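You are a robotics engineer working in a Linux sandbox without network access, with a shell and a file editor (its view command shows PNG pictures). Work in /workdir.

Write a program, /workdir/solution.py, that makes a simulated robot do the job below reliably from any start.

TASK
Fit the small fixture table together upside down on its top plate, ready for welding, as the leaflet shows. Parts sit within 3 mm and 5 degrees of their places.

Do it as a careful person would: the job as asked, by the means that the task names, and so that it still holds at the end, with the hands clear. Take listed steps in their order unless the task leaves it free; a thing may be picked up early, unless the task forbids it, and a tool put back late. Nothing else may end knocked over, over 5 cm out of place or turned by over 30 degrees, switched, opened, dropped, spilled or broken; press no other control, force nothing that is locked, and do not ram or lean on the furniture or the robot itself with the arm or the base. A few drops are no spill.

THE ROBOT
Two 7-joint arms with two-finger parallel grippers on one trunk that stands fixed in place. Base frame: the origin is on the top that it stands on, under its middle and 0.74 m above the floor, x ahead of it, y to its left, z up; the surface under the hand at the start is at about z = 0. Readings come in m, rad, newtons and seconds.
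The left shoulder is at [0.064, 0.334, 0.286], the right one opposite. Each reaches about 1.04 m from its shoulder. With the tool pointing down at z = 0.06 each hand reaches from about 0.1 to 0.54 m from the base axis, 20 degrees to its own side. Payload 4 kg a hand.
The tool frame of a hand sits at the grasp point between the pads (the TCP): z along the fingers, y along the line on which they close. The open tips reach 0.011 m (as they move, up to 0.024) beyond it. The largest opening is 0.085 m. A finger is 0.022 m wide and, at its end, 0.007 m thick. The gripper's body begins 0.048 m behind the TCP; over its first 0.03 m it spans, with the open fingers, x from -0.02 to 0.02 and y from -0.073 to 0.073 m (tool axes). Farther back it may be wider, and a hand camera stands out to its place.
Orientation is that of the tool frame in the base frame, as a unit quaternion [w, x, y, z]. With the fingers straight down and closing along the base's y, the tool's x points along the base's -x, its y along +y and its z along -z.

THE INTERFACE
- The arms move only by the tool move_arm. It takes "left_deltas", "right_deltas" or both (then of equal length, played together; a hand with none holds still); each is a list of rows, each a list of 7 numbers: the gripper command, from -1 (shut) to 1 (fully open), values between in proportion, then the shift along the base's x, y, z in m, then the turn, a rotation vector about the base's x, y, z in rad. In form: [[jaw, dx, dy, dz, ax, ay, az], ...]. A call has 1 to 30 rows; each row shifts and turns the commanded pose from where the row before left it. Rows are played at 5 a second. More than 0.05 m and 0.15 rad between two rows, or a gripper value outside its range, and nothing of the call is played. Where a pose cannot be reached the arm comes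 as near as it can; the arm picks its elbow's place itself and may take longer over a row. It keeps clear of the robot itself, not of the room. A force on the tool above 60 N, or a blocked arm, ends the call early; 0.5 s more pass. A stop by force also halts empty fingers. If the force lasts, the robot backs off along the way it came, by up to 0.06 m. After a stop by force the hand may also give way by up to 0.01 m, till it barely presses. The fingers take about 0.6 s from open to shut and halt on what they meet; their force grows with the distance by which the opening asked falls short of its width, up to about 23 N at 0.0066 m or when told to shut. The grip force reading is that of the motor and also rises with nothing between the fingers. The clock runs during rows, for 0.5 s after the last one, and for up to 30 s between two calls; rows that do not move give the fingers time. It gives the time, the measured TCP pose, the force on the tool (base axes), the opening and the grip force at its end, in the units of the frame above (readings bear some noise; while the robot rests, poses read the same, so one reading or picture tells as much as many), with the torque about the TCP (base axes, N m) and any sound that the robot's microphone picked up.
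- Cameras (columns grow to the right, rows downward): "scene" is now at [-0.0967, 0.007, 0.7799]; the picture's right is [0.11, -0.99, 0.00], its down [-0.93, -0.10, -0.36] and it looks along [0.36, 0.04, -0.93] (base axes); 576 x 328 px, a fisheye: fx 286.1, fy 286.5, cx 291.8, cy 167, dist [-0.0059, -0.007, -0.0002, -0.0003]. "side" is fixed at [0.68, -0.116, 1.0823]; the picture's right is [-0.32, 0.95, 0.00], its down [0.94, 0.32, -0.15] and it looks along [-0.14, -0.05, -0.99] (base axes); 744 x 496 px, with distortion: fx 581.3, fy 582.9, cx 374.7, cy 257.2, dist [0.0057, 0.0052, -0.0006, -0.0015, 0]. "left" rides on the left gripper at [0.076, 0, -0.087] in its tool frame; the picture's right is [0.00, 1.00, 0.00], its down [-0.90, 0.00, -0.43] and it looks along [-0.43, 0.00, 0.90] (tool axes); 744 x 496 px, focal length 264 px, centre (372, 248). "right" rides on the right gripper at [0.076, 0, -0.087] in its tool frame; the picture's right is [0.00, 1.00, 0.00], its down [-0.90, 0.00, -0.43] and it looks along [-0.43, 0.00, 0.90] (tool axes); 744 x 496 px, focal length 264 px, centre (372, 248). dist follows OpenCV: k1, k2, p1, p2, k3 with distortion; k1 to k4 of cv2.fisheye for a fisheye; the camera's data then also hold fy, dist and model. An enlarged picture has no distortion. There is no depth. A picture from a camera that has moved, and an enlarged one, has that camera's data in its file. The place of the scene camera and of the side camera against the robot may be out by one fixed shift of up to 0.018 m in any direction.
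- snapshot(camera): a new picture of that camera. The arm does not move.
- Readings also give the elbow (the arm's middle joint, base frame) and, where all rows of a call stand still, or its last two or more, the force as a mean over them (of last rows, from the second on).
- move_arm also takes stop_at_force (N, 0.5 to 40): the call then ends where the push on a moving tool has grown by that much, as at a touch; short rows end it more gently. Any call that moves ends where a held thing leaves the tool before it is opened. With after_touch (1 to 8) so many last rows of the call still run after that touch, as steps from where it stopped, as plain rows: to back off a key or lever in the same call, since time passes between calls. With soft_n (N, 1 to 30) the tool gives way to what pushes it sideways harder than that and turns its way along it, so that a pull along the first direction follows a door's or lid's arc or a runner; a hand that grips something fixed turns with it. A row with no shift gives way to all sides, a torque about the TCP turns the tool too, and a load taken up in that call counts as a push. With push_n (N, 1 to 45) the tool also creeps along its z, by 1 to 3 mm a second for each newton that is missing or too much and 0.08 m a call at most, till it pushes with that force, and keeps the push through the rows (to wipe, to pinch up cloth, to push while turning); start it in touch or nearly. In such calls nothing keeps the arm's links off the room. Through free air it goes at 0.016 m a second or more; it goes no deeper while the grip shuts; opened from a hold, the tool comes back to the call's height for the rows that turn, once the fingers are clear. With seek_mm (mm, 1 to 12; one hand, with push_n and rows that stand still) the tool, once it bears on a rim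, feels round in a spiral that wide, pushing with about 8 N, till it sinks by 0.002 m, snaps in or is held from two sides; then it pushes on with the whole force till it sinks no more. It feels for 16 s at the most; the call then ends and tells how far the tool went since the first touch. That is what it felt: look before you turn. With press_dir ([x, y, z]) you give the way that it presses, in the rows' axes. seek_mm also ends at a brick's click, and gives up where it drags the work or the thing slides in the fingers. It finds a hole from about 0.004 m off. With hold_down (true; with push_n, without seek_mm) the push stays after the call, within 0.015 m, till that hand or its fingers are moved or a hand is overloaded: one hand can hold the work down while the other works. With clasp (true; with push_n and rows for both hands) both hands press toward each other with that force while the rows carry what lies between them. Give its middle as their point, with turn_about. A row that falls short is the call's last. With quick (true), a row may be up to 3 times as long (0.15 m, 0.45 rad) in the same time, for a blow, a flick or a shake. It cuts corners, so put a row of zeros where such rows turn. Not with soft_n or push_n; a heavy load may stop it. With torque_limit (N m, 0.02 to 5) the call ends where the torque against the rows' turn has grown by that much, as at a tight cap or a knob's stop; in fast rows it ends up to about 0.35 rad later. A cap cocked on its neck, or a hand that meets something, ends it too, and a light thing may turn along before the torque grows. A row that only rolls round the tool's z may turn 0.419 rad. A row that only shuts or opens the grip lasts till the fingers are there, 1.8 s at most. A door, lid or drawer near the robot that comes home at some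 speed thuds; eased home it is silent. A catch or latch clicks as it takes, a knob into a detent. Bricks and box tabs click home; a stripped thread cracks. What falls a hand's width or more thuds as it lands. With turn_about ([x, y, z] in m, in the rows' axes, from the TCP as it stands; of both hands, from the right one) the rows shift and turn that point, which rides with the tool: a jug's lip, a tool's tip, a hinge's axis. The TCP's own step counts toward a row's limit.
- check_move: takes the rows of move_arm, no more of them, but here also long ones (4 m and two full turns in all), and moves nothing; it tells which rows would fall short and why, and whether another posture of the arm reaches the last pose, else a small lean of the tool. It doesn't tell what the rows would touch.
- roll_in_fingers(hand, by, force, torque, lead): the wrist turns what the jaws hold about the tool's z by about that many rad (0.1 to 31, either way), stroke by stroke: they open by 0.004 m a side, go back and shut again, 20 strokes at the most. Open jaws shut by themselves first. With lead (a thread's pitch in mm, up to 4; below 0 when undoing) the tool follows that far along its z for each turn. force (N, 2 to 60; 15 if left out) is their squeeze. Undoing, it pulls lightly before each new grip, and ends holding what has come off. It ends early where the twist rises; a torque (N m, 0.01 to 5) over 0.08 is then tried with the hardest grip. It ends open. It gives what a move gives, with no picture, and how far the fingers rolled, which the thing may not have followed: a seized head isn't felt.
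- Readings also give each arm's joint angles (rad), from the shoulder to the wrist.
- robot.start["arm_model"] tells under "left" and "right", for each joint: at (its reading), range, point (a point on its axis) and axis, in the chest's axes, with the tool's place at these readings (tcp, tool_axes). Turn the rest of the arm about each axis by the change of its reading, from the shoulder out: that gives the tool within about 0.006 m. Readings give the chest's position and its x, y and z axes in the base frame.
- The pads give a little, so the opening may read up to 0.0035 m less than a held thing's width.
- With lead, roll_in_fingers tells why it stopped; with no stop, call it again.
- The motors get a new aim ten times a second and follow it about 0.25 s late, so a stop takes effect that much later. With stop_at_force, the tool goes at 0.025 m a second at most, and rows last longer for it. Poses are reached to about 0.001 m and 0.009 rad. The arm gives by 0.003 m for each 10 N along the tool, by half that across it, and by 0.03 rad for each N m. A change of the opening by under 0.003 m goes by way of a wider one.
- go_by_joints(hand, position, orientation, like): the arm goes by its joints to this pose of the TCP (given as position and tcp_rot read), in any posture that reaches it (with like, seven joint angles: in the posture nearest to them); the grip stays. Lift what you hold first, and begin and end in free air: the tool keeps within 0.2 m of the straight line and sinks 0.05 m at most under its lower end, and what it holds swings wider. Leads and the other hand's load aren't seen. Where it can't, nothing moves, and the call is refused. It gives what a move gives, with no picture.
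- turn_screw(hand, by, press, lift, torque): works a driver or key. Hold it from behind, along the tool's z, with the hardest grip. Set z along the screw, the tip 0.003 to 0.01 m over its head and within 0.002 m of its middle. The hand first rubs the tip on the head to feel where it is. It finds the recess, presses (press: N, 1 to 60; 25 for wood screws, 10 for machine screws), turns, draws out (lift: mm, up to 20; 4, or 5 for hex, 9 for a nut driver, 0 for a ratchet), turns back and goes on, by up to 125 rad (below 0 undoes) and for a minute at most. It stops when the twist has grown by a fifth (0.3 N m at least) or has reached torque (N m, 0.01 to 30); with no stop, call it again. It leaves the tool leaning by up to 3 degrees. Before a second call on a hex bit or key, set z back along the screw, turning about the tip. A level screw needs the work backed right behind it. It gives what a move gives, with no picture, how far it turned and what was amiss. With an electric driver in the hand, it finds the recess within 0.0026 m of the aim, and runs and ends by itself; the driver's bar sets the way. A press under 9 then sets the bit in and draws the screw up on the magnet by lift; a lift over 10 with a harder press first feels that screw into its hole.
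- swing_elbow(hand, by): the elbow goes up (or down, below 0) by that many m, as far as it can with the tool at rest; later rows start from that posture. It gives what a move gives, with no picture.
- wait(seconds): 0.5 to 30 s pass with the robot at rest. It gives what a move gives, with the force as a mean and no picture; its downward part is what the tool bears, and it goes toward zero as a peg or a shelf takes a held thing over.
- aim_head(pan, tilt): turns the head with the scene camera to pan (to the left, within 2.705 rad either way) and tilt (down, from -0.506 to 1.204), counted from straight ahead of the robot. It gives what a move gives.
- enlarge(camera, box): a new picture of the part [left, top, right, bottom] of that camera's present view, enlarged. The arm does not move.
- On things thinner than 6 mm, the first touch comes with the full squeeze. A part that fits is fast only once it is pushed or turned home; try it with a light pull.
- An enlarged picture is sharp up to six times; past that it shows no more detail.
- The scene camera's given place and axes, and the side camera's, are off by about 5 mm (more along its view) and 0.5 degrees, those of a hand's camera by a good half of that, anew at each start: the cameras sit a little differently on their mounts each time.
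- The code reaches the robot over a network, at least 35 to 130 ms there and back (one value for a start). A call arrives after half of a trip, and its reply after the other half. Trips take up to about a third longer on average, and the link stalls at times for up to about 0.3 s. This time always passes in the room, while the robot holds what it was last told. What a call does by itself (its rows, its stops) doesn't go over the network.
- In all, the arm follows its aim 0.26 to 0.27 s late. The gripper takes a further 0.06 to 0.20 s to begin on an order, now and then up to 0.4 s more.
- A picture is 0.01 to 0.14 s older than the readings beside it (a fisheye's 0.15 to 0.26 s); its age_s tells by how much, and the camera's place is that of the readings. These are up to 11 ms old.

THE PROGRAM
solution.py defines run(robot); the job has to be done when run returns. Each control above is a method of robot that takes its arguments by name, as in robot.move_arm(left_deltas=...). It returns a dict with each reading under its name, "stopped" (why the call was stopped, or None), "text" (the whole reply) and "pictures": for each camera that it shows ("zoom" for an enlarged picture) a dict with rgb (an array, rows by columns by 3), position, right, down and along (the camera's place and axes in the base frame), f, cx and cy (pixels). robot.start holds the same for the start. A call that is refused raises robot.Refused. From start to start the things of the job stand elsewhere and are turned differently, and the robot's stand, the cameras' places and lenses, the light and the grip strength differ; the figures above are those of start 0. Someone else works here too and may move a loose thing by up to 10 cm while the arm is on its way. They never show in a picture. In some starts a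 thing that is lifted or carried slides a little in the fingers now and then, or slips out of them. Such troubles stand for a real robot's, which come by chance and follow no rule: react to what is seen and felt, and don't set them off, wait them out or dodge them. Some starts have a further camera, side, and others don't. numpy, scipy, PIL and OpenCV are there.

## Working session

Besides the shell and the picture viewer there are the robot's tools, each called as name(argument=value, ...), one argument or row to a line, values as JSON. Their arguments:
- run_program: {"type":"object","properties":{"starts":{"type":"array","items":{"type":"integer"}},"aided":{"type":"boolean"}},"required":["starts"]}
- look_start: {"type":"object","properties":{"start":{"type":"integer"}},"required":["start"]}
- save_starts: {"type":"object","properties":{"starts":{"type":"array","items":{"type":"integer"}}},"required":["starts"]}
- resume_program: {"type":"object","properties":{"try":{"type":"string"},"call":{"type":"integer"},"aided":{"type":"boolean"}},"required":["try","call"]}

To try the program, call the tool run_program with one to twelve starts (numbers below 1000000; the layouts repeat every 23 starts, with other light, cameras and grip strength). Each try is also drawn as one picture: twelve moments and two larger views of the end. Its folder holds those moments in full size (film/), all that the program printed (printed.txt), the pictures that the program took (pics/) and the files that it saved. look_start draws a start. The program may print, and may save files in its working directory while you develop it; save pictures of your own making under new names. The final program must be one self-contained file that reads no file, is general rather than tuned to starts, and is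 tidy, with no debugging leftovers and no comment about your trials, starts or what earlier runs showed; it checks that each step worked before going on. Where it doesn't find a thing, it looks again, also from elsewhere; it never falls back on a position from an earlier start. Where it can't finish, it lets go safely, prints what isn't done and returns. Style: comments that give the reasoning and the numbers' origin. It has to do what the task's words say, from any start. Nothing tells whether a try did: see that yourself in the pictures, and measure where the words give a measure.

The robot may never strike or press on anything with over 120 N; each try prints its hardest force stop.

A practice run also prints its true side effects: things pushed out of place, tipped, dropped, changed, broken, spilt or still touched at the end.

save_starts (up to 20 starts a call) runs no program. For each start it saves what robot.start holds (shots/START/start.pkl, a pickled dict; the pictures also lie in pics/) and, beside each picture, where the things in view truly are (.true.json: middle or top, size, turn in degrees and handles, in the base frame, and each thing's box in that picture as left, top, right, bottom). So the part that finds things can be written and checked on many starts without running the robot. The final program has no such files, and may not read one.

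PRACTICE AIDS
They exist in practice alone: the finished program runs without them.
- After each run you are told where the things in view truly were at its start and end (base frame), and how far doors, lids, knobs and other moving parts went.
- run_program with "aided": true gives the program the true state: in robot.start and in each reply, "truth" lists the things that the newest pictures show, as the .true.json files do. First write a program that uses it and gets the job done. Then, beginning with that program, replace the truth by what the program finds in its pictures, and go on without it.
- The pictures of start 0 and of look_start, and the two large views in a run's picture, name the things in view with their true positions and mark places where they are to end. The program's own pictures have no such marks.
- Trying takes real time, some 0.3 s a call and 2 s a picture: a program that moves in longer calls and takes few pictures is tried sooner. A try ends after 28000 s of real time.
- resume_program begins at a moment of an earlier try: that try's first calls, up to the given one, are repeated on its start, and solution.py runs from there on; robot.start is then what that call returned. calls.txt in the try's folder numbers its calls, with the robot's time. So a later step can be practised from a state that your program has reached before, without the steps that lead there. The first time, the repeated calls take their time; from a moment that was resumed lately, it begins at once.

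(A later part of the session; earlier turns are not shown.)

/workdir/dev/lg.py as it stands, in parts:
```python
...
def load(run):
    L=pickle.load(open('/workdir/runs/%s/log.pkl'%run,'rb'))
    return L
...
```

run_program(
  starts=[80,91,92,99,100,81,82,83,84,85,86,88],
)

```text
start 80: the program ran to its end; ended at 457 s after 339 calls; force stops 0; side effects: none; picture: runs/047_start80/film.png
truly, at the start (base frame, m): long rib middle [0.817, 0.175, 0.024], turned -90.0 degrees; short rib middle [0.217, 0.135, 0.024], turned -90.0 degrees; long rib middle [0.772, 0.175, 0.024], turned -90.0 degrees; short rib middle [0.172, 0.135, 0.024], turned -90.0 degrees; long rib middle [0.727, 0.175, 0.024], turned -90.0 degrees; short rib middle [0.127, 0.135, 0.024], turned -90.0 degrees; long rib middle [0.682, 0.175, 0.024], turned -90.0 degrees; short rib middle [0.082, 0.135, 0.024], turned -90.0 degrees; red leg frame middle [0.642, 0.19, 0.058], turned 89.0 degrees; red leg frame middle [0.239, 0.303, 0.058], turned 13.0 degrees; leaflet middle [0.565, -0.142, 0.133], turned -174.0 degrees; slotted top plate middle [0.45, 0.135, 0.003], turned -180.0 degrees
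truly, at the end (base frame, m): long rib middle [0.45, 0.227, 0.021], turned 180.0 degrees; short rib middle [0.349, 0.135, 0.021], turned -90.0 degrees; long rib middle [0.45, 0.043, 0.021], turned 0.0 degrees; short rib middle [0.552, 0.135, 0.021], turned -90.0 degrees; long rib middle [0.45, 0.191, 0.021], turned 0.0 degrees; short rib middle [0.313, 0.135, 0.021], turned -90.0 degrees; long rib middle [0.45, 0.078, 0.021], turned 0.0 degrees; short rib middle [0.587, 0.135, 0.021], turned -90.0 degrees; red leg frame middle [0.331, 0.136, 0.063], turned 90.0 degrees; red leg frame middle [0.57, 0.135, 0.063], turned -90.0 degrees; slotted top plate middle [0.45, 0.135, 0.003], turned 180.0 degrees; leaflet middle [0.565, -0.142, 0.133], turned -174.0 degrees
All ten parts are seen at their places.

start 91: the program ran to its end; ended at 468 s after 337 calls; force stops 0; side effects: none; picture: runs/047_start91/film.png
truly, at the start (base frame, m): long rib middle [0.818, 0.175, 0.024], turned -90.0 degrees; short rib middle [0.218, 0.135, 0.024], turned -90.0 degrees; long rib middle [0.773, 0.175, 0.024], turned -90.0 degrees; short rib middle [0.173, 0.135, 0.024], turned -90.0 degrees; long rib middle [0.728, 0.175, 0.024], turned -90.0 degrees; short rib middle [0.128, 0.135, 0.024], turned -90.0 degrees; long rib middle [0.683, 0.175, 0.024], turned -90.0 degrees; short rib middle [0.083, 0.135, 0.024], turned -90.0 degrees; red leg frame middle [0.376, 0.327, 0.058], turned 31.0 degrees; red leg frame middle [0.254, 0.248, 0.058], turned 89.0 degrees; leaflet middle [0.348, -0.156, 0.133], turned -171.0 degrees; slotted top plate middle [0.45, 0.135, 0.003], turned -180.0 degrees
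truly, at the end (base frame, m): long rib middle [0.45, 0.227, 0.021], turned 180.0 degrees; short rib middle [0.349, 0.135, 0.021], turned -90.0 degrees; long rib middle [0.45, 0.043, 0.021], turned 0.0 degrees; short rib middle [0.552, 0.135, 0.021], turned 90.0 degrees; long rib middle [0.45, 0.192, 0.021], turned 0.0 degrees; short rib middle [0.313, 0.135, 0.021], turned 90.0 degrees; long rib middle [0.45, 0.079, 0.021], turned 0.0 degrees; short rib middle [0.587, 0.135, 0.021], turned -90.0 degrees; red leg frame middle [0.33, 0.136, 0.063], turned -90.0 degrees; red leg frame middle [0.57, 0.134, 0.063], turned 90.0 degrees; slotted top plate middle [0.45, 0.135, 0.003], turned 180.0 degrees; leaflet middle [0.348, -0.156, 0.133], turned -171.0 degrees
All ten parts are seen at their places.

start 92: the program ran to its end; ended at 472 s after 379 calls; force stops 0; side effects: none; picture: runs/047_start92/film.png
truly, at the start (base frame, m): long rib middle [0.702, -0.454, 0.024], turned -135.0 degrees; short rib middle [0.249, -0.058, 0.024], turned -135.0 degrees; long rib middle [0.67, -0.422, 0.024], turned -135.0 degrees; short rib middle [0.217, -0.026, 0.024], turned -135.0 degrees; long rib middle [0.638, -0.39, 0.024], turned -135.0 degrees; short rib middle [0.186, 0.005, 0.024], turned -135.0 degrees; long rib middle [0.606, -0.359, 0.024], turned -135.0 degrees; short rib middle [0.154, 0.037, 0.024], turned -135.0 degrees; red leg frame middle [0.559, -0.111, 0.058], turned 121.0 degrees; red leg frame middle [0.299, 0.136, 0.058], turned 120.0 degrees; leaflet middle [0.294, -0.53, 0.133], turned 123.0 degrees; slotted top plate middle [0.414, -0.223, 0.003], turned 135.0 degrees
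truly, at the end (base frame, m): long rib middle [0.349, -0.288, 0.021], turned 135.0 degrees; short rib middle [0.486, -0.295, 0.021], turned -135.0 degrees; long rib middle [0.479, -0.158, 0.021], turned 135.0 degrees; short rib middle [0.342, -0.151, 0.021], turned -135.0 degrees; long rib middle [0.374, -0.263, 0.021], turned 135.0 degrees; short rib middle [0.511, -0.32, 0.021], turned -135.0 degrees; long rib middle [0.454, -0.183, 0.021], turned 135.0 degrees; short rib middle [0.317, -0.126, 0.021], turned -135.0 degrees; red leg frame middle [0.499, -0.308, 0.063], turned -135.0 degrees; red leg frame middle [0.33, -0.139, 0.063], turned 45.0 degrees; slotted top plate middle [0.414, -0.223, 0.003], turned 135.0 degrees; leaflet middle [0.294, -0.53, 0.133], turned 123.0 degrees
All ten parts are seen at their places.

start 99: the program ran to its end; ended at 636 s after 492 calls; force stops 0; side effects: none; picture: runs/047_start99/film.png
truly, at the start (base frame, m): long rib middle [0.182, -0.065, 0.024], turned 135.0 degrees; short rib middle [0.578, 0.387, 0.024], turned 135.0 degrees; long rib middle [0.214, -0.034, 0.024], turned 135.0 degrees; short rib middle [0.61, 0.419, 0.024], turned 135.0 degrees; long rib middle [0.246, -0.002, 0.024], turned 135.0 degrees; short rib middle [0.642, 0.451, 0.024], turned 135.0 degrees; long rib middle [0.278, 0.03, 0.024], turned 135.0 degrees; short rib middle [0.673, 0.483, 0.024], turned 135.0 degrees; red leg frame middle [0.543, 0.117, 0.058], turned -130.0 degrees; red leg frame middle [0.755, 0.314, 0.058], turned 55.0 degrees; slotted top plate middle [0.414, 0.223, 0.003], turned 45.0 degrees; leaflet middle [0.287, 0.526, 0.133], turned 31.0 degrees
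truly, at the end (base frame, m): long rib middle [0.348, 0.288, 0.021], turned -135.0 degrees; short rib middle [0.342, 0.151, 0.021], turned 135.0 degrees; long rib middle [0.479, 0.158, 0.021], turned -135.0 degrees; short rib middle [0.485, 0.294, 0.021], turned 135.0 degrees; long rib middle [0.374, 0.263, 0.021], turned 45.0 degrees; short rib middle [0.316, 0.126, 0.021], turned 135.0 degrees; long rib middle [0.453, 0.183, 0.021], turned -135.0 degrees; short rib middle [0.511, 0.32, 0.021], turned 135.0 degrees; red leg frame middle [0.328, 0.139, 0.063], turned 135.0 degrees; red leg frame middle [0.499, 0.307, 0.063], turned -45.0 degrees; slotted top plate middle [0.414, 0.223, 0.003], turned 45.0 degrees; leaflet middle [0.287, 0.526, 0.133], turned 31.0 degrees
All ten parts are seen at their places.

start 100: the program ran to its end; ended at 566 s after 423 calls; force stops 0; side effects: none; picture: runs/047_start100/film.png
truly, at the start (base frame, m): long rib middle [0.817, 0.175, 0.024], turned -90.0 degrees; short rib middle [0.217, 0.135, 0.024], turned -90.0 degrees; long rib middle [0.772, 0.175, 0.024], turned -90.0 degrees; short rib middle [0.172, 0.135, 0.024], turned -90.0 degrees; long rib middle [0.728, 0.175, 0.024], turned -90.0 degrees; short rib middle [0.127, 0.135, 0.024], turned -90.0 degrees; long rib middle [0.683, 0.175, 0.024], turned -90.0 degrees; short rib middle [0.083, 0.135, 0.024], turned -90.0 degrees; red leg frame middle [0.47, 0.356, 0.058], turned 178.0 degrees; red leg frame middle [0.361, 0.29, 0.058], turned -172.0 degrees; leaflet middle [0.367, -0.143, 0.133], turned 168.0 degrees; slotted top plate middle [0.45, 0.135, 0.003], turned -180.0 degrees
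truly, at the end (base frame, m): long rib middle [0.45, 0.227, 0.021], turned 180.0 degrees; short rib middle [0.349, 0.135, 0.021], turned -90.0 degrees; long rib middle [0.45, 0.043, 0.021], turned 0.0 degrees; short rib middle [0.551, 0.135, 0.021], turned 90.0 degrees; long rib middle [0.45, 0.191, 0.021], turned 0.0 degrees; short rib middle [0.313, 0.135, 0.021], turned -90.0 degrees; long rib middle [0.45, 0.078, 0.021], turned 0.0 degrees; short rib middle [0.587, 0.135, 0.021], turned 90.0 degrees; red leg frame middle [0.57, 0.136, 0.063], turned 90.0 degrees; red leg frame middle [0.331, 0.134, 0.063], turned 90.0 degrees; slotted top plate middle [0.45, 0.135, 0.003], turned -180.0 degrees; leaflet middle [0.367, -0.143, 0.133], turned 168.0 degrees
All ten parts are seen at their places.

start 81: the program ran to its end; ended at 443 s after 337 calls; force stops 0; side effects: none; picture: runs/047_start81/film.png
truly, at the start (base frame, m): long rib middle [0.817, 0.175, 0.024], turned -90.0 degrees; short rib middle [0.217, 0.135, 0.024], turned -90.0 degrees; long rib middle [0.772, 0.175, 0.024], turned -90.0 degrees; short rib middle [0.172, 0.135, 0.024], turned -90.0 degrees; long rib middle [0.727, 0.175, 0.024], turned -90.0 degrees; short rib middle [0.127, 0.135, 0.024], turned -90.0 degrees; long rib middle [0.682, 0.175, 0.024], turned -90.0 degrees; short rib middle [0.082, 0.135, 0.024], turned -90.0 degrees; red leg frame middle [0.495, 0.28, 0.058], turned 180.0 degrees; red leg frame middle [0.251, 0.341, 0.058], turned -178.0 degrees; leaflet middle [0.559, -0.145, 0.133], turned 163.0 degrees; slotted top plate middle [0.45, 0.135, 0.003], turned -180.0 degrees
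truly, at the end (base frame, m): long rib middle [0.45, 0.227, 0.021], turned 180.0 degrees; short rib middle [0.349, 0.135, 0.021], turned -90.0 degrees; long rib middle [0.45, 0.043, 0.021], turned 0.0 degrees; short rib middle [0.551, 0.135, 0.021], turned -90.0 degrees; long rib middle [0.45, 0.191, 0.021], turned 0.0 degrees; short rib middle [0.313, 0.135, 0.021], turned -90.0 degrees; long rib middle [0.45, 0.078, 0.021], turned 0.0 degrees; short rib middle [0.587, 0.135, 0.021], turned -90.0 degrees; red leg frame middle [0.331, 0.135, 0.063], turned 90.0 degrees; red leg frame middle [0.569, 0.135, 0.063], turned 90.0 degrees; slotted top plate middle [0.45, 0.135, 0.003], turned 180.0 degrees; leaflet middle [0.559, -0.145, 0.133], turned 163.0 degrees
All ten parts are seen at their places.

start 82: the program ran to its end; ended at 684 s after 517 calls; force stops 0; side effects: none; picture: runs/047_start82/film.png
truly, at the start (base frame, m): long rib middle [0.817, 0.175, 0.024], turned -90.0 degrees; short rib middle [0.217, 0.135, 0.024], turned -90.0 degrees; long rib middle [0.772, 0.175, 0.024], turned -90.0 degrees; short rib middle [0.172, 0.135, 0.024], turned -90.0 degrees; long rib middle [0.727, 0.175, 0.024], turned -90.0 degrees; short rib middle [0.127, 0.135, 0.024], turned -90.0 degrees; long rib middle [0.682, 0.175, 0.024], turned -90.0 degrees; short rib middle [0.082, 0.135, 0.024], turned -90.0 degrees; red leg frame middle [0.497, 0.33, 0.058], turned 16.0 degrees; red leg frame middle [0.257, 0.32, 0.058], turned 173.0 degrees; leaflet middle [0.525, -0.165, 0.133], turned 160.0 degrees; slotted top plate middle [0.45, 0.135, 0.003], turned -180.0 degrees
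truly, at the end (base frame, m): long rib middle [0.45, 0.227, 0.021], turned -180.0 degrees; short rib middle [0.349, 0.135, 0.021], turned -90.0 degrees; long rib middle [0.45, 0.043, 0.021], turned 0.0 degrees; short rib middle [0.552, 0.135, 0.021], turned -90.0 degrees; long rib middle [0.45, 0.191, 0.021], turned -180.0 degrees; short rib middle [0.313, 0.135, 0.021], turned -90.0 degrees; long rib middle [0.45, 0.078, 0.021], turned 0.0 degrees; short rib middle [0.587, 0.135, 0.021], turned -90.0 degrees; red leg frame middle [0.331, 0.135, 0.063], turned -90.0 degrees; red leg frame middle [0.57, 0.135, 0.063], turned 90.0 degrees; slotted top plate middle [0.45, 0.135, 0.003], turned -180.0 degrees; leaflet middle [0.525, -0.165, 0.133], turned 160.0 degrees
All ten parts are seen at their places.

start 83: the program ran to its end; ended at 638 s after 464 calls; force stops 0; side effects: none; picture: runs/047_start83/film.png
truly, at the start (base frame, m): long rib middle [0.817, 0.175, 0.024], turned -90.0 degrees; short rib middle [0.217, 0.135, 0.024], turned -90.0 degrees; long rib middle [0.772, 0.175, 0.024], turned -90.0 degrees; short rib middle [0.172, 0.135, 0.024], turned -90.0 degrees; long rib middle [0.727, 0.175, 0.024], turned -90.0 degrees; short rib middle [0.127, 0.135, 0.024], turned -90.0 degrees; long rib middle [0.682, 0.175, 0.024], turned -90.0 degrees; short rib middle [0.082, 0.135, 0.024], turned -90.0 degrees; red leg frame middle [0.546, 0.324, 0.058], turned 148.0 degrees; red leg frame middle [0.332, 0.328, 0.058], turned 164.0 degrees; leaflet middle [0.578, -0.115, 0.133], turned -172.0 degrees; slotted top plate middle [0.45, 0.135, 0.003], turned -180.0 degrees
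truly, at the end (base frame, m): long rib middle [0.45, 0.227, 0.021], turned 0.0 degrees; short rib middle [0.349, 0.135, 0.021], turned -90.0 degrees; long rib middle [0.45, 0.043, 0.021], turned 0.0 degrees; short rib middle [0.552, 0.135, 0.021], turned -90.0 degrees; long rib middle [0.45, 0.191, 0.021], turned 0.0 degrees; short rib middle [0.313, 0.135, 0.021], turned -90.0 degrees; long rib middle [0.45, 0.078, 0.021], turned 0.0 degrees; short rib middle [0.587, 0.135, 0.021], turned -90.0 degrees; red leg frame middle [0.331, 0.134, 0.063], turned 90.0 degrees; red leg frame middle [0.57, 0.136, 0.063], turned 90.0 degrees; slotted top plate middle [0.45, 0.135, 0.003], turned -180.0 degrees; leaflet middle [0.578, -0.115, 0.133], turned -172.0 degrees
All ten parts are seen at their places.

start 84: the program ran to its end; ended at 442 s after 328 calls; force stops 0; side effects: none; picture: runs/047_start84/film.png
truly, at the start (base frame, m): long rib middle [0.817, 0.175, 0.024], turned -90.0 degrees; short rib middle [0.217, 0.135, 0.024], turned -90.0 degrees; long rib middle [0.772, 0.175, 0.024], turned -90.0 degrees; short rib middle [0.172, 0.135, 0.024], turned -90.0 degrees; long rib middle [0.727, 0.175, 0.024], turned -90.0 degrees; short rib middle [0.127, 0.135, 0.024], turned -90.0 degrees; long rib middle [0.682, 0.175, 0.024], turned -90.0 degrees; short rib middle [0.082, 0.135, 0.024], turned -90.0 degrees; red leg frame middle [0.494, 0.318, 0.058], turned 0.0 degrees; red leg frame middle [0.281, 0.294, 0.058], turned 6.0 degrees; leaflet middle [0.412, -0.189, 0.133], turned 174.0 degrees; slotted top plate middle [0.45, 0.135, 0.003], turned -180.0 degrees
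truly, at the end (base frame, m): long rib middle [0.45, 0.227, 0.021], turned 180.0 degrees; short rib middle [0.349, 0.135, 0.021], turned -90.0 degrees; long rib middle [0.45, 0.043, 0.021], turned 0.0 degrees; short rib middle [0.552, 0.135, 0.021], turned -90.0 degrees; long rib middle [0.45, 0.192, 0.021], turned 0.0 degrees; short rib middle [0.313, 0.135, 0.021], turned -90.0 degrees; long rib middle [0.45, 0.079, 0.021], turned 0.0 degrees; short rib middle [0.587, 0.135, 0.021], turned -90.0 degrees; red leg frame middle [0.331, 0.136, 0.063], turned -90.0 degrees; red leg frame middle [0.57, 0.135, 0.063], turned -90.0 degrees; slotted top plate middle [0.45, 0.135, 0.003], turned 180.0 degrees; leaflet middle [0.412, -0.189, 0.133], turned 174.0 degrees
All ten parts are seen at their places.

start 85: the program ran to its end; ended at 497 s after 377 calls; force stops 0; side effects: none; picture: runs/047_start85/film.png
truly, at the start (base frame, m): long rib middle [0.817, 0.175, 0.024], turned -90.0 degrees; short rib middle [0.217, 0.135, 0.024], turned -90.0 degrees; long rib middle [0.772, 0.175, 0.024], turned -90.0 degrees; short rib middle [0.172, 0.135, 0.024], turned -90.0 degrees; long rib middle [0.728, 0.175, 0.024], turned -90.0 degrees; short rib middle [0.127, 0.135, 0.024], turned -90.0 degrees; long rib middle [0.683, 0.175, 0.024], turned -90.0 degrees; short rib middle [0.083, 0.135, 0.024], turned -90.0 degrees; red leg frame middle [0.518, 0.284, 0.058], turned -177.0 degrees; red leg frame middle [0.271, 0.329, 0.058], turned 23.0 degrees; leaflet middle [0.392, -0.152, 0.133], turned -179.0 degrees; slotted top plate middle [0.45, 0.135, 0.003], turned -180.0 degrees
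truly, at the end (base frame, m): long rib middle [0.45, 0.227, 0.021], turned -180.0 degrees; short rib middle [0.348, 0.135, 0.021], turned -90.0 degrees; long rib middle [0.45, 0.043, 0.021], turned 0.0 degrees; short rib middle [0.552, 0.135, 0.021], turned -90.0 degrees; long rib middle [0.45, 0.192, 0.021], turned 0.0 degrees; short rib middle [0.313, 0.135, 0.021], turned -90.0 degrees; long rib middle [0.45, 0.078, 0.021], turned 0.0 degrees; short rib middle [0.587, 0.135, 0.021], turned -90.0 degrees; red leg frame middle [0.33, 0.135, 0.063], turned 90.0 degrees; red leg frame middle [0.569, 0.135, 0.063], turned -90.0 degrees; slotted top plate middle [0.45, 0.135, 0.003], turned -180.0 degrees; leaflet middle [0.392, -0.152, 0.133], turned -179.0 degrees
All ten parts are seen at their places.

start 86: the program ran to its end; ended at 458 s after 335 calls; force stops 0; side effects: none; picture: runs/047_start86/film.png
truly, at the start (base frame, m): long rib middle [0.817, 0.175, 0.024], turned -90.0 degrees; short rib middle [0.217, 0.135, 0.024], turned -90.0 degrees; long rib middle [0.772, 0.175, 0.024], turned -90.0 degrees; short rib middle [0.172, 0.135, 0.024], turned -90.0 degrees; long rib middle [0.727, 0.175, 0.024], turned -90.0 degrees; short rib middle [0.127, 0.135, 0.024], turned -90.0 degrees; long rib middle [0.682, 0.175, 0.024], turned -90.0 degrees; short rib middle [0.082, 0.135, 0.024], turned -90.0 degrees; red leg frame middle [0.564, 0.275, 0.058], turned 177.0 degrees; red leg frame middle [0.313, 0.317, 0.058], turned -178.0 degrees; leaflet middle [0.401, -0.158, 0.133], turned -159.0 degrees; slotted top plate middle [0.45, 0.135, 0.003], turned -180.0 degrees
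truly, at the end (base frame, m): long rib middle [0.45, 0.227, 0.021], turned -180.0 degrees; short rib middle [0.349, 0.135, 0.021], turned -90.0 degrees; long rib middle [0.45, 0.043, 0.021], turned 0.0 degrees; short rib middle [0.552, 0.135, 0.021], turned -90.0 degrees; long rib middle [0.45, 0.191, 0.021], turned 0.0 degrees; short rib middle [0.313, 0.135, 0.021], turned 90.0 degrees; long rib middle [0.45, 0.078, 0.021], turned 0.0 degrees; short rib middle [0.587, 0.135, 0.021], turned -90.0 degrees; red leg frame middle [0.332, 0.135, 0.063], turned 90.0 degrees; red leg frame middle [0.569, 0.136, 0.063], turned 90.0 degrees; slotted top plate middle [0.45, 0.135, 0.003], turned -180.0 degrees; leaflet middle [0.401, -0.158, 0.133], turned -159.0 degrees
All ten parts are seen at their places.

start 88: the program ran to its end; ended at 430 s after 333 calls; force stops 0; side effects: none; picture: runs/047_start88/film.png
truly, at the start (base frame, m): long rib middle [0.817, 0.175, 0.024], turned -90.0 degrees; short rib middle [0.217, 0.135, 0.024], turned -90.0 degrees; long rib middle [0.772, 0.175, 0.024], turned -90.0 degrees; short rib middle [0.172, 0.135, 0.024], turned -90.0 degrees; long rib middle [0.727, 0.175, 0.024], turned -90.0 degrees; short rib middle [0.127, 0.135, 0.024], turned -90.0 degrees; long rib middle [0.682, 0.175, 0.024], turned -90.0 degrees; short rib middle [0.082, 0.135, 0.024], turned -90.0 degrees; red leg frame middle [0.536, 0.32, 0.058], turned -164.0 degrees; red leg frame middle [0.273, 0.301, 0.058], turned 172.0 degrees; leaflet middle [0.363, -0.138, 0.133], turned 179.0 degrees; slotted top plate middle [0.45, 0.135, 0.003], turned -180.0 degrees
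truly, at the end (base frame, m): long rib middle [0.45, 0.227, 0.021], turned -180.0 degrees; short rib middle [0.348, 0.135, 0.021], turned -90.0 degrees; long rib middle [0.45, 0.043, 0.021], turned 0.0 degrees; short rib middle [0.551, 0.135, 0.021], turned -90.0 degrees; long rib middle [0.45, 0.191, 0.021], turned 0.0 degrees; short rib middle [0.313, 0.135, 0.021], turned -90.0 degrees; long rib middle [0.45, 0.078, 0.021], turned 0.0 degrees; short rib middle [0.587, 0.135, 0.021], turned -90.0 degrees; red leg frame middle [0.331, 0.135, 0.063], turned 90.0 degrees; red leg frame middle [0.57, 0.135, 0.063], turned 90.0 degrees; slotted top plate middle [0.45, 0.135, 0.003], turned -180.0 degrees; leaflet middle [0.363, -0.138, 0.133], turned 179.0 degrees
All ten parts are seen at their places.
```

```bash
cd /workdir; ls runs/047_start99; sed -n 1,5p runs/047_start99/calls.txt | cut -c1-300; for s in 80 91 92 99 100 81 82 83 84 85 86 88; do echo "== $s: $(grep -ciE 'thud' runs/047_start$s/calls.txt) thuds; $(grep -ciE 'left the|leaves|slip' runs/047_start$s/calls.txt)"; done; cat dev/ribtrace.py; cat dev/tr.sh
```

```text
calls.txt
film
film.png
pics
printed.txt
solution.py
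1 1.6 s move_arm
2 9.8 s go_by_joints
3 11.5 s move_arm
4 19.5 s go_by_joints
5 20.9 s aim_head
== 80: 0 thuds; 0
== 91: 0 thuds; 0
== 92: 0 thuds; 0
== 99: 0 thuds; 0
== 100: 0 thuds; 0
== 81: 0 thuds; 0
== 82: 0 thuds; 0
== 83: 0 thuds; 0
== 84: 0 thuds; 0
== 85: 0 thuds; 0
== 86: 0 thuds; 0
== 88: 0 thuds; 0
import pickle,sys
H=pickle.load(open('/workdir/runs/%s/hist.pkl'%sys.argv[1],'rb')); last=None
for i,(n,st,r) in enumerate(H[:int(sys.argv[2])]):
    c=[(t['centre'],t['yaw'],t['tilt']) for t in r.get('truth') or [] if t['name']=='short rib' and t['centre'][0]<0.3]
    if c and c!=last: print(i+1,st[-1],c,r.get('left_opening')); last=c
#!/bin/bash
# tr.sh RUN from to
awk -v a=$2 -v b=$3 '{ n=substr($3,2)+0 } n>=a && n<=b' /workdir/runs/$1/trace.txt | grep -v "picture\|> both\|> check_parts\|elbow\|> over_pl\|> let_go\|> advance\|> inspect" | sed 's/  */ /g' | cut -d' ' -f4- | cut -c1-${4:-170}
```

View /workdir/runs/047_start82/film.png

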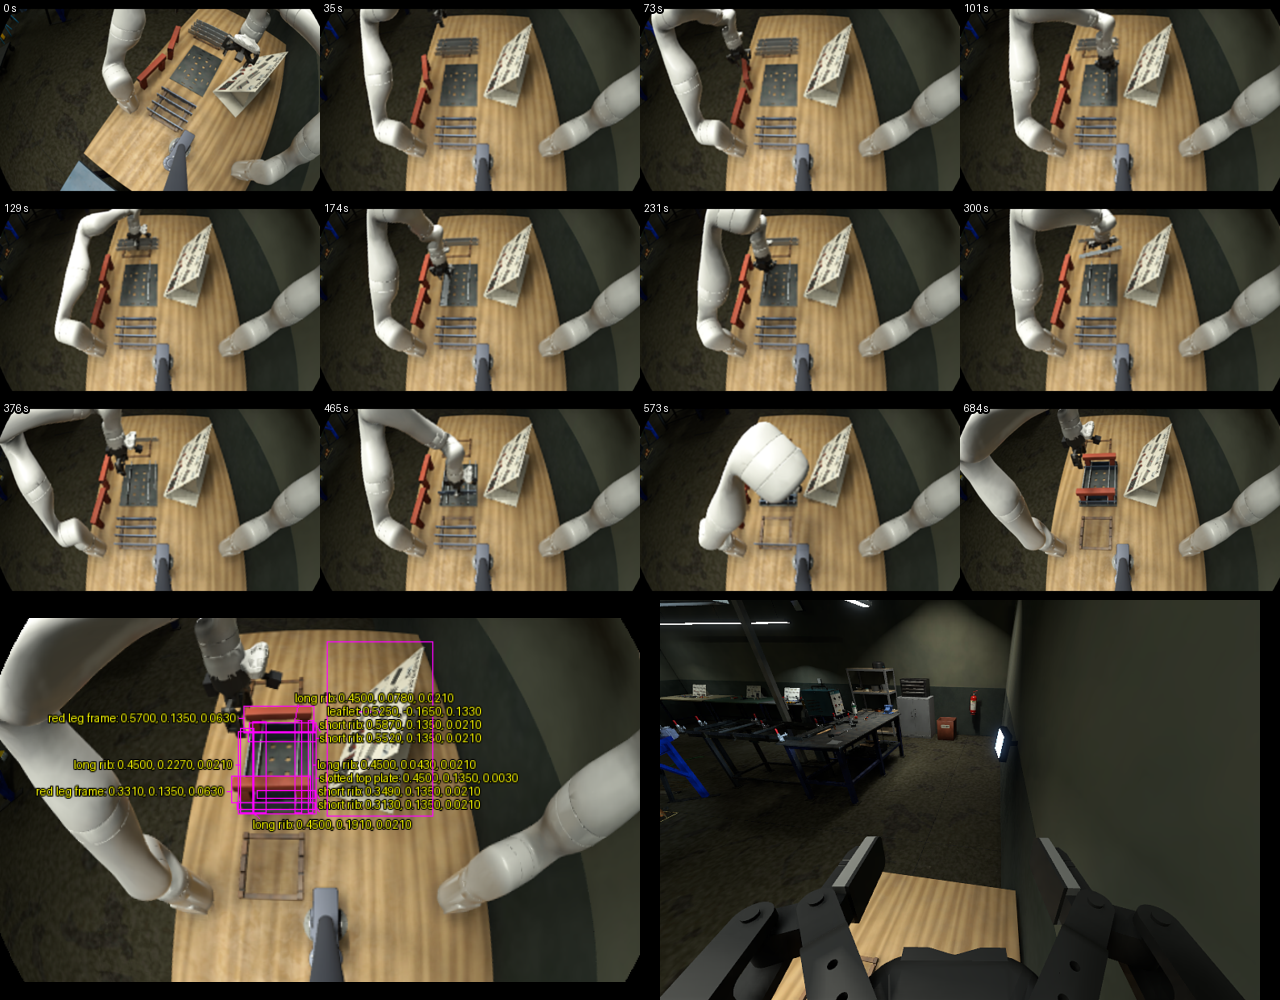

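```bash
cd /workdir; ls runs/047_start82/pics | head -8; cat dev/mont.py; cat > /tmp/cams.py <<'E'
import json,glob,sys,numpy as np
for s in sys.argv[1:]:
    fs=sorted(glob.glob(f'/workdir/runs/047_start{s}/pics/*.json'))
    out=[]
    for f in fs:
        d=json.load(open(f))
        if 'position' in d: out.append('%s(%.2f,%.2f,%.2f)'%(f.split('/')[-1][:3],*d['position']))
    print(s,len(fs),' '.join(out[12:]))
E
python /tmp/cams.py 82 84 | cut -c1-2500
```

```text
000_left.json
000_left.png
000_right.json
000_right.png
000_scene.json
000_scene.png
000_side.json
000_side.png
import cv2,sys,numpy as np
def mont(ims,nx,out,scale=1.0):
    ims=[cv2.imread(i) if isinstance(i,str) else i for i in ims]
    h=max(i.shape[0] for i in ims); w=max(i.shape[1] for i in ims)
    ims=[cv2.copyMakeBorder(i,0,h-i.shape[0],0,w-i.shape[1],0) for i in ims]
    while len(ims)%nx: ims.append(np.zeros_like(ims[0]))
    m=np.vstack([np.hstack(ims[i:i+nx]) for i in range(0,len(ims),nx)])
    if scale!=1: m=cv2.resize(m,None,fx=scale,fy=scale,interpolation=cv2.INTER_AREA)
    cv2.imwrite(out,m)
if __name__=='__main__': mont(sys.argv[3:],int(sys.argv[1]),'/tmp/a.png',float(sys.argv[2]))
82 74 046(0.56,0.35,0.38) 063(0.68,0.11,0.30) 074(0.53,0.08,0.20) 087(0.39,0.10,0.33) 091(0.51,0.16,0.33) 096(0.73,0.11,0.31) 107(0.53,0.19,0.20) 116(0.45,0.21,0.39) 120(0.45,0.11,0.29) 124(0.45,0.31,0.29) 129(0.45,0.11,0.27) 133(0.45,0.31,0.27) 150(0.79,0.18,0.30) 155(0.63,0.17,0.28) 171(0.53,0.19,0.21) 183(0.53,0.19,0.20) 196(0.51,0.16,0.32) 200(0.39,0.10,0.32) 204(0.75,0.11,0.30) 217(0.60,0.12,0.40) 222(0.77,0.18,0.30) 227(0.61,0.12,0.29) 232(0.77,0.18,0.29) 236(0.61,0.12,0.28) 252(0.80,0.18,0.30) 256(0.65,0.17,0.28) 270(0.53,0.04,0.21) 282(0.54,0.04,0.20) 294(0.39,0.10,0.33) 299(0.51,0.16,0.33) 303(0.76,0.25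,0.30) 307(0.83,0.19,0.30) 312(0.72,0.17,0.29) 321(0.55,0.22,0.18) 346(0.51,0.16,0.32) 350(0.39,0.10,0.32) 354(0.21,0.07,0.30) 363(0.35,0.05,0.20) 376(0.39,0.10,0.33) 380(0.51,0.16,0.33) 384(0.17,0.07,0.30) 394(0.55,0.04,0.19) 416(0.55,0.03,0.19) 427(0.55,0.04,0.19) 438(0.51,0.16,0.33) 443(0.39,0.10,0.33) 447(0.13,0.06,0.30) 456(0.31,0.03,0.19) 468(0.39,0.10,0.33) 473(0.51,0.16,0.33) 477(0.09,0.05,0.30) 486(0.59,0.03,0.18) 498(0.51,0.16,0.33) 502(0.39,0.10,0.33) 506(0.56,0.33,0.38) 515(0.33,0.06,0.28) 527(0.39,0.10,0.33) 531(0.51,0.16,0.33) 535(0.36,0.31,0.36) 544(0.57,0.05,0.26) 556(0.51,0.16,0.33) 560(0.39,0.10,0.33)
84 52 047(0.68,0.11,0.30) 059(0.54,0.08,0.20) 076(0.39,0.10,0.33) 080(0.51,0.16,0.33) 085(0.73,0.11,0.30) 097(0.53,0.19,0.20) 110(0.51,0.16,0.33) 114(0.39,0.10,0.33) 119(0.75,0.11,0.31) 129(0.54,0.04,0.20) 144(0.39,0.10,0.33) 148(0.51,0.15,0.33) 153(0.76,0.25,0.30) 163(0.56,0.23,0.17) 178(0.51,0.16,0.33) 183(0.39,0.10,0.33) 187(0.22,0.07,0.30) 197(0.35,0.04,0.20) 209(0.39,0.10,0.33) 213(0.51,0.16,0.33) 218(0.17,0.07,0.31) 227(0.55,0.04,0.19) 239(0.51,0.16,0.33) 243(0.39,0.10,0.33) 248(0.13,0.06,0.30) 258(0.31,0.03,0.18) 269(0.39,0.10,0.33) 275(0.51,0.16,0.33) 279(0.09,0.06,0.30) 289(0.59,0.03,0.19) 302(0.51,0.16,0.32) 307(0.39,0.10,0.33) 311(0.56,0.32,0.37) 321(0.33,0.06,0.27) 332(0.39,0.10,0.32) 336(0.51,0.16,0.32) 341(0.37,0.30,0.37) 350(0.57,0.05,0.27) 362(0.52,0.16,0.33) 366(0.39,0.10,0.33)
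```

```bash
cd /workdir; python /tmp/cams.py 83 99 100 85 92 | cut -c1-2200; R=runs/047_start82/pics; python dev/mont.py 3 0.62 $R/107_left.png $R/116_left.png $R/129_left.png $R/150_left.png $R/217_left.png $R/222_left.png $R/252_left.png $R/394_left.png $R/416_left.png
```

```text
83 67 047(0.40,0.31,0.38) 066(0.68,0.11,0.30) 077(0.54,0.08,0.20) 107(0.54,0.08,0.20) 119(0.53,0.08,0.20) 132(0.39,0.10,0.33) 136(0.51,0.16,0.33) 141(0.73,0.11,0.30) 151(0.53,0.19,0.20) 165(0.51,0.16,0.33) 169(0.39,0.10,0.33) 174(0.75,0.12,0.30) 184(0.53,0.04,0.20) 196(0.39,0.10,0.33) 200(0.51,0.16,0.33) 205(0.76,0.25,0.30) 218(0.72,0.22,0.39) 223(0.84,0.20,0.30) 227(0.74,0.17,0.29) 232(0.84,0.21,0.31) 236(0.74,0.18,0.30) 246(0.53,0.23,0.20) 258(0.53,0.23,0.20) 271(0.51,0.16,0.32) 275(0.39,0.10,0.32) 279(0.22,0.07,0.30) 293(0.35,0.14,0.39) 297(0.40,0.13,0.29) 301(0.22,0.13,0.29) 306(0.40,0.13,0.30) 310(0.21,0.13,0.30) 320(0.35,0.05,0.20) 331(0.35,0.05,0.20) 343(0.39,0.10,0.33) 347(0.51,0.16,0.33) 351(0.17,0.07,0.30) 361(0.55,0.04,0.19) 386(0.51,0.16,0.32) 390(0.39,0.10,0.32) 394(0.13,0.06,0.30) 404(0.31,0.03,0.18) 415(0.39,0.10,0.33) 419(0.51,0.16,0.33) 423(0.09,0.05,0.30) 433(0.59,0.03,0.19) 444(0.51,0.16,0.33) 448(0.39,0.10,0.33) 453(0.60,0.29,0.38) 462(0.33,0.06,0.27) 473(0.39,0.10,0.33) 478(0.51,0.16,0.33) 482(0.39,0.36,0.38) 491(0.57,0.06,0.28) 505(0.51,0.16,0.33) 509(0.39,0.10,0.33)
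99 68 059(0.32,-0.02,0.31) 070(0.51,0.24,0.20) 084(0.40,0.16,0.33) 088(0.44,0.28,0.33) 093(0.29,-0.05,0.30) 109(0.37,0.28,0.40) 114(0.43,0.21,0.29) 118(0.32,0.34,0.30) 123(0.43,0.21,0.27) 127(0.33,0.34,0.28) 145(0.18,-0.07,0.28) 149(0.31,0.07,0.28) 165(0.44,0.33,0.20) 177(0.44,0.33,0.19) 189(0.44,0.28,0.33) 193(0.39,0.16,0.33) 198(0.26,-0.08,0.30) 208(0.54,0.22,0.20) 230(0.54,0.22,0.20) 242(0.54,0.22,0.20) 255(0.39,0.15,0.33) 259(0.44,0.28,0.33) 263(0.23,-0.11,0.31) 273(0.41,0.35,0.21) 285(0.44,0.28,0.33) 289(0.40,0.15,0.33) 293(0.62,0.34,0.30) 303(0.41,0.09,0.20) 314(0.40,0.15,0.33) 319(0.44,0.28,0.33) 323(0.66,0.37,0.31) 332(0.54,0.24,0.20) 357(0.44,0.28,0.33) 361(0.40,0.15,0.32) 365(0.69,0.40,0.31) 375(0.38,0.07,0.20) 386(0.40,0.16,0.33) 390(0.44,0.28,0.33) 396(0.72,0.44,0.31) 405(0.57,0.26,0.20) 416(0.44,0.28,0.33) 421(0.40,0.15,0.33) 425(0.62,0.14,0.38) 434(0.38,0.08,0.28) 456(0.38,0.08,0.27) 467(0.38,0.08,0.28) 479(0.40,0.16,0.33) 483(0.44,0.28,0.33) 487(0.79,0.37,0.38) 500(0.70,0.33,0.40) 504(0.79,0.25,0.30) 508(0.66,0.35,0.29) 512(0.78,0.37,0.38) 522(0.55,0.25,0.28) 533(0.44,0.28,0.33) 537(0.40,0.15,0.33)
100 55 047(0.43,0.30,0.38) 066(0.68,0.11,0.30) 077(0.54,0.08,0.20) 090(0.39,0.10,0.33) 094(0.51,0.16,0.33) 099(0.73,0.11,0.30) 109(0.53,0.19,0.20) 136(0.51,0.16,0.32) 140(0.39,0.10,0.32) 145(0.75,0.12,0.31) 156(0.53,0.04,0.21) 168(0.39,0.10,0.33) 172(0.51,0.15,0.33) 177(0.76,0.25,0.30) 187(0.55,0.23,0.17) 199(0.51,0.16,0.33) 203(0.39,0.10,0.33) 207(0.22,0.07,0.30) 217(0.35,0.05,0.20) 247(0.39,0.10,0.33) 251(0.51,0.16,0.32) 256(0.17,0.07,0.30) 266(0.56,0.23,0.19) 301(0.51,0.16,0.32) 305(0.39,0.10,0.33) 309(0.13,0.06,0.30) 319(0.31,0.03,0.18) 330(0.39,0.10,0.33) 335(0.51,0.16,0.33) 340(0.08,0.05,0.30) 350(0.59,0.23,0.19) 362(0.51,0.16,0.32) 366(0.39,0.10,0.32) 372(0.68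,-0.01,0.38) 381(0.33,0.06,0.28) 408(0.33,0.06,0.28) 420(0.33,0.06,0.28) 431(0.39,0.10,0.33) 435(0.51,0.16,0.33) 439(0.53,0.35,0.38) 449(0.57,0.06,0.27) 460(0.51,0.16,0.33) 464(0.39,0.10,0.33)
85 55 047(0.58,0.29,0.38) 064(0.68,0.11,0.31) 075(0.53,0.08,0.20) 088(0.39,0.10,0.33) 092(0.51,0.16,0.33) 097(0.73,0.11,0.31) 108(0.54,0.19,0.20) 121(0.51,0.16,0.33) 126(0.39,0.10,0.33) 131(0.75,0.12,0.30) 141(0.53,0.04,0.20) 164(0.54,0.04,0.20) 176(0.53,0.04,0.20) 188(0.39,0.10,0.33) 192(0.51,0.16,0.33) 197(0.76,0.25,0.30) 207(0.55,0.23,0.17) 219(0.51,0.16,0.33) 223(0.39,0.10,0.33) 228(0.22,0.07,0.30) 238(0.35,0.04,0.19) 253(0.39,0.10,0.33) 257(0.51,0.16,0.33) 261(0.17,0.07,0.30) 271(0.55,0.04,0.19) 285(0.51,0.16,0.32) 289(0.39,0.10,0.33) 293(0.13,0.06,0.31) 303(0.31,0.03,0.19) 316(0.39,0.10,0.33) 320(0.51,0.16,0.33) 324(0.08,0.05,0.30) 334(0.59,0.03,0.18) 349(0.51,0.16,0.33) 353(0.39,0.10,0.32) 358(0.59,0.33,0.37) 368(0.33,0.06,0.27) 383(0.39,0.10,0.33) 388(0.51,0.16,0.33) 392(0.36,0.35,0.37) 401(0.57,0.05,0.27) 413(0.51,0.16,0.33) 417(0.39,0.10,0.33)
92 52 061(0.65,-0.31,0.30) 072(0.51,-0.24,0.20) 086(0.48,-0.24,0.33) 091(0.36,-0.20,0.33) 096(0.69,-0.35,0.31) 106(0.43,-0.32,0.20) 122(0.36,-0.20,0.33) 127(0.48,-0.24,0.33) 131(0.72,-0.38,0.31) 142(0.54,-0.22,0.20) 154(0.48,-0.24,0.33) 158(0.36,-0.20,0.33) 163(0.75,-0.41,0.31) 173(0.41,-0.35,0.20) 187(0.36,-0.20,0.33) 191(0.48,-0.24,0.33) 196(0.30,-0.01,0.30) 206(0.55,-0.24,0.20) 230(0.48,-0.24,0.32) 235(0.36,-0.20,0.32) 239(0.27,0.02,0.30) 249(0.41,-0.09,0.20) 263(0.36,-0.20,0.33) 267(0.48,-0.24,0.33) 271(0.23,0.05,0.30) 281(0.57,-0.26,0.20) 306(0.48,-0.24,0.32) 310(0.36,-0.20,0.32) 314(0.20,0.08,0.30) 324(0.38,-0.07,0.20) 348(0.36,-0.20,0.32) 352(0.48,-0.24,0.32) 356(0.52,-0.04,0.37) 366(0.56,-0.25,0.27) 383(0.48,-0.24,0.33) 387(0.36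,-0.20,0.33) 391(0.27,0.19,0.38) 400(0.38,-0.09,0.28) 415(0.36,-0.20,0.33) 419(0.48,-0.24,0.33)
```

View /tmp/a.png

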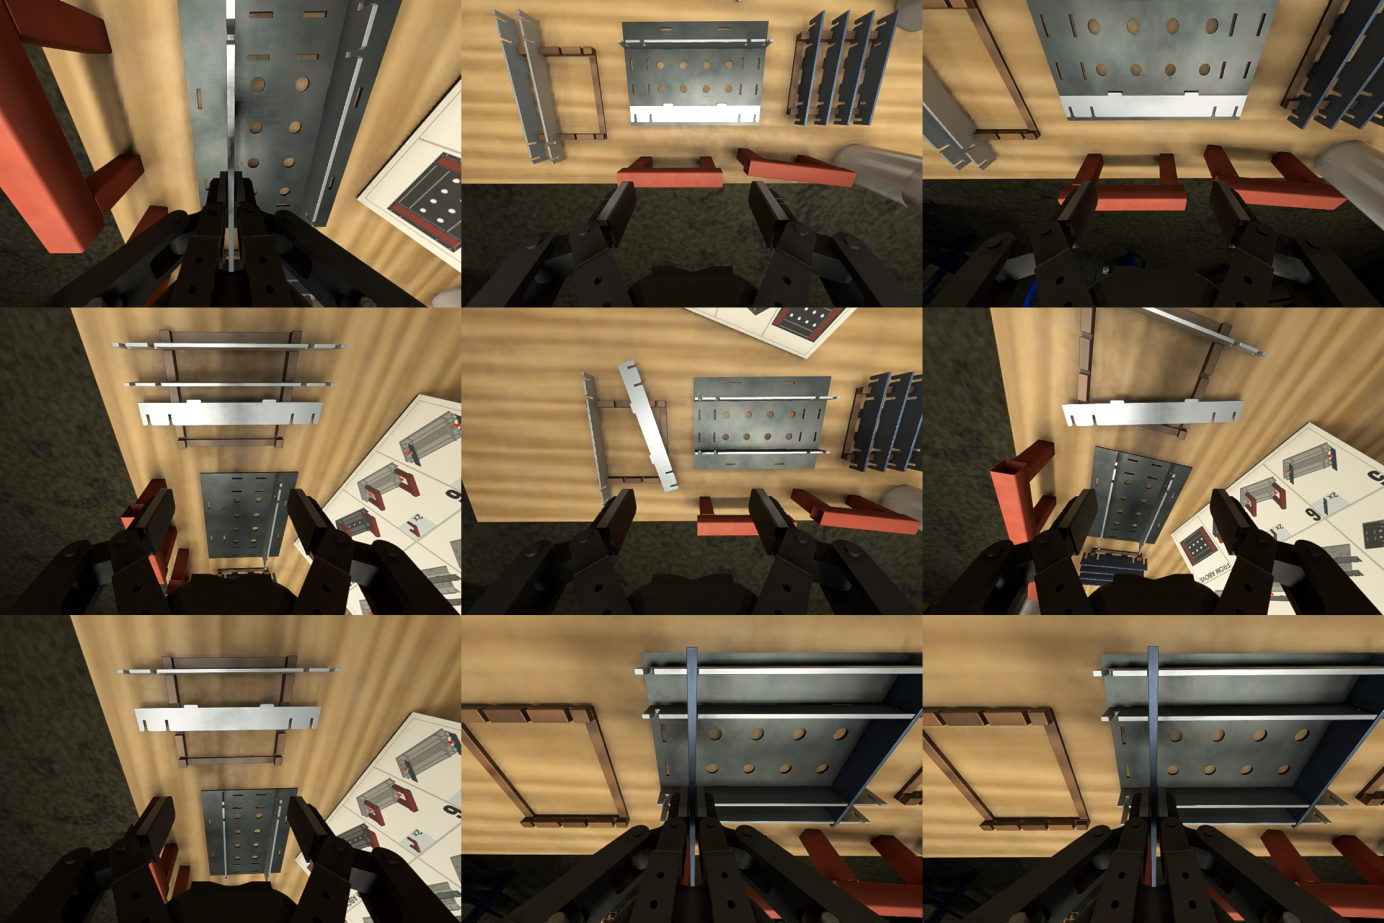

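```bash
cd /workdir; python dev/mont.py 2 0.8 runs/047_start83/pics/218_left.png runs/047_start83/pics/293_left.png runs/047_start99/pics/109_left.png runs/047_start99/pics/500_left.png runs/047_start83/pics/509_left.png runs/047_start99/pics/537_left.png
```

```text
(no output)
```

View /tmp/a.png

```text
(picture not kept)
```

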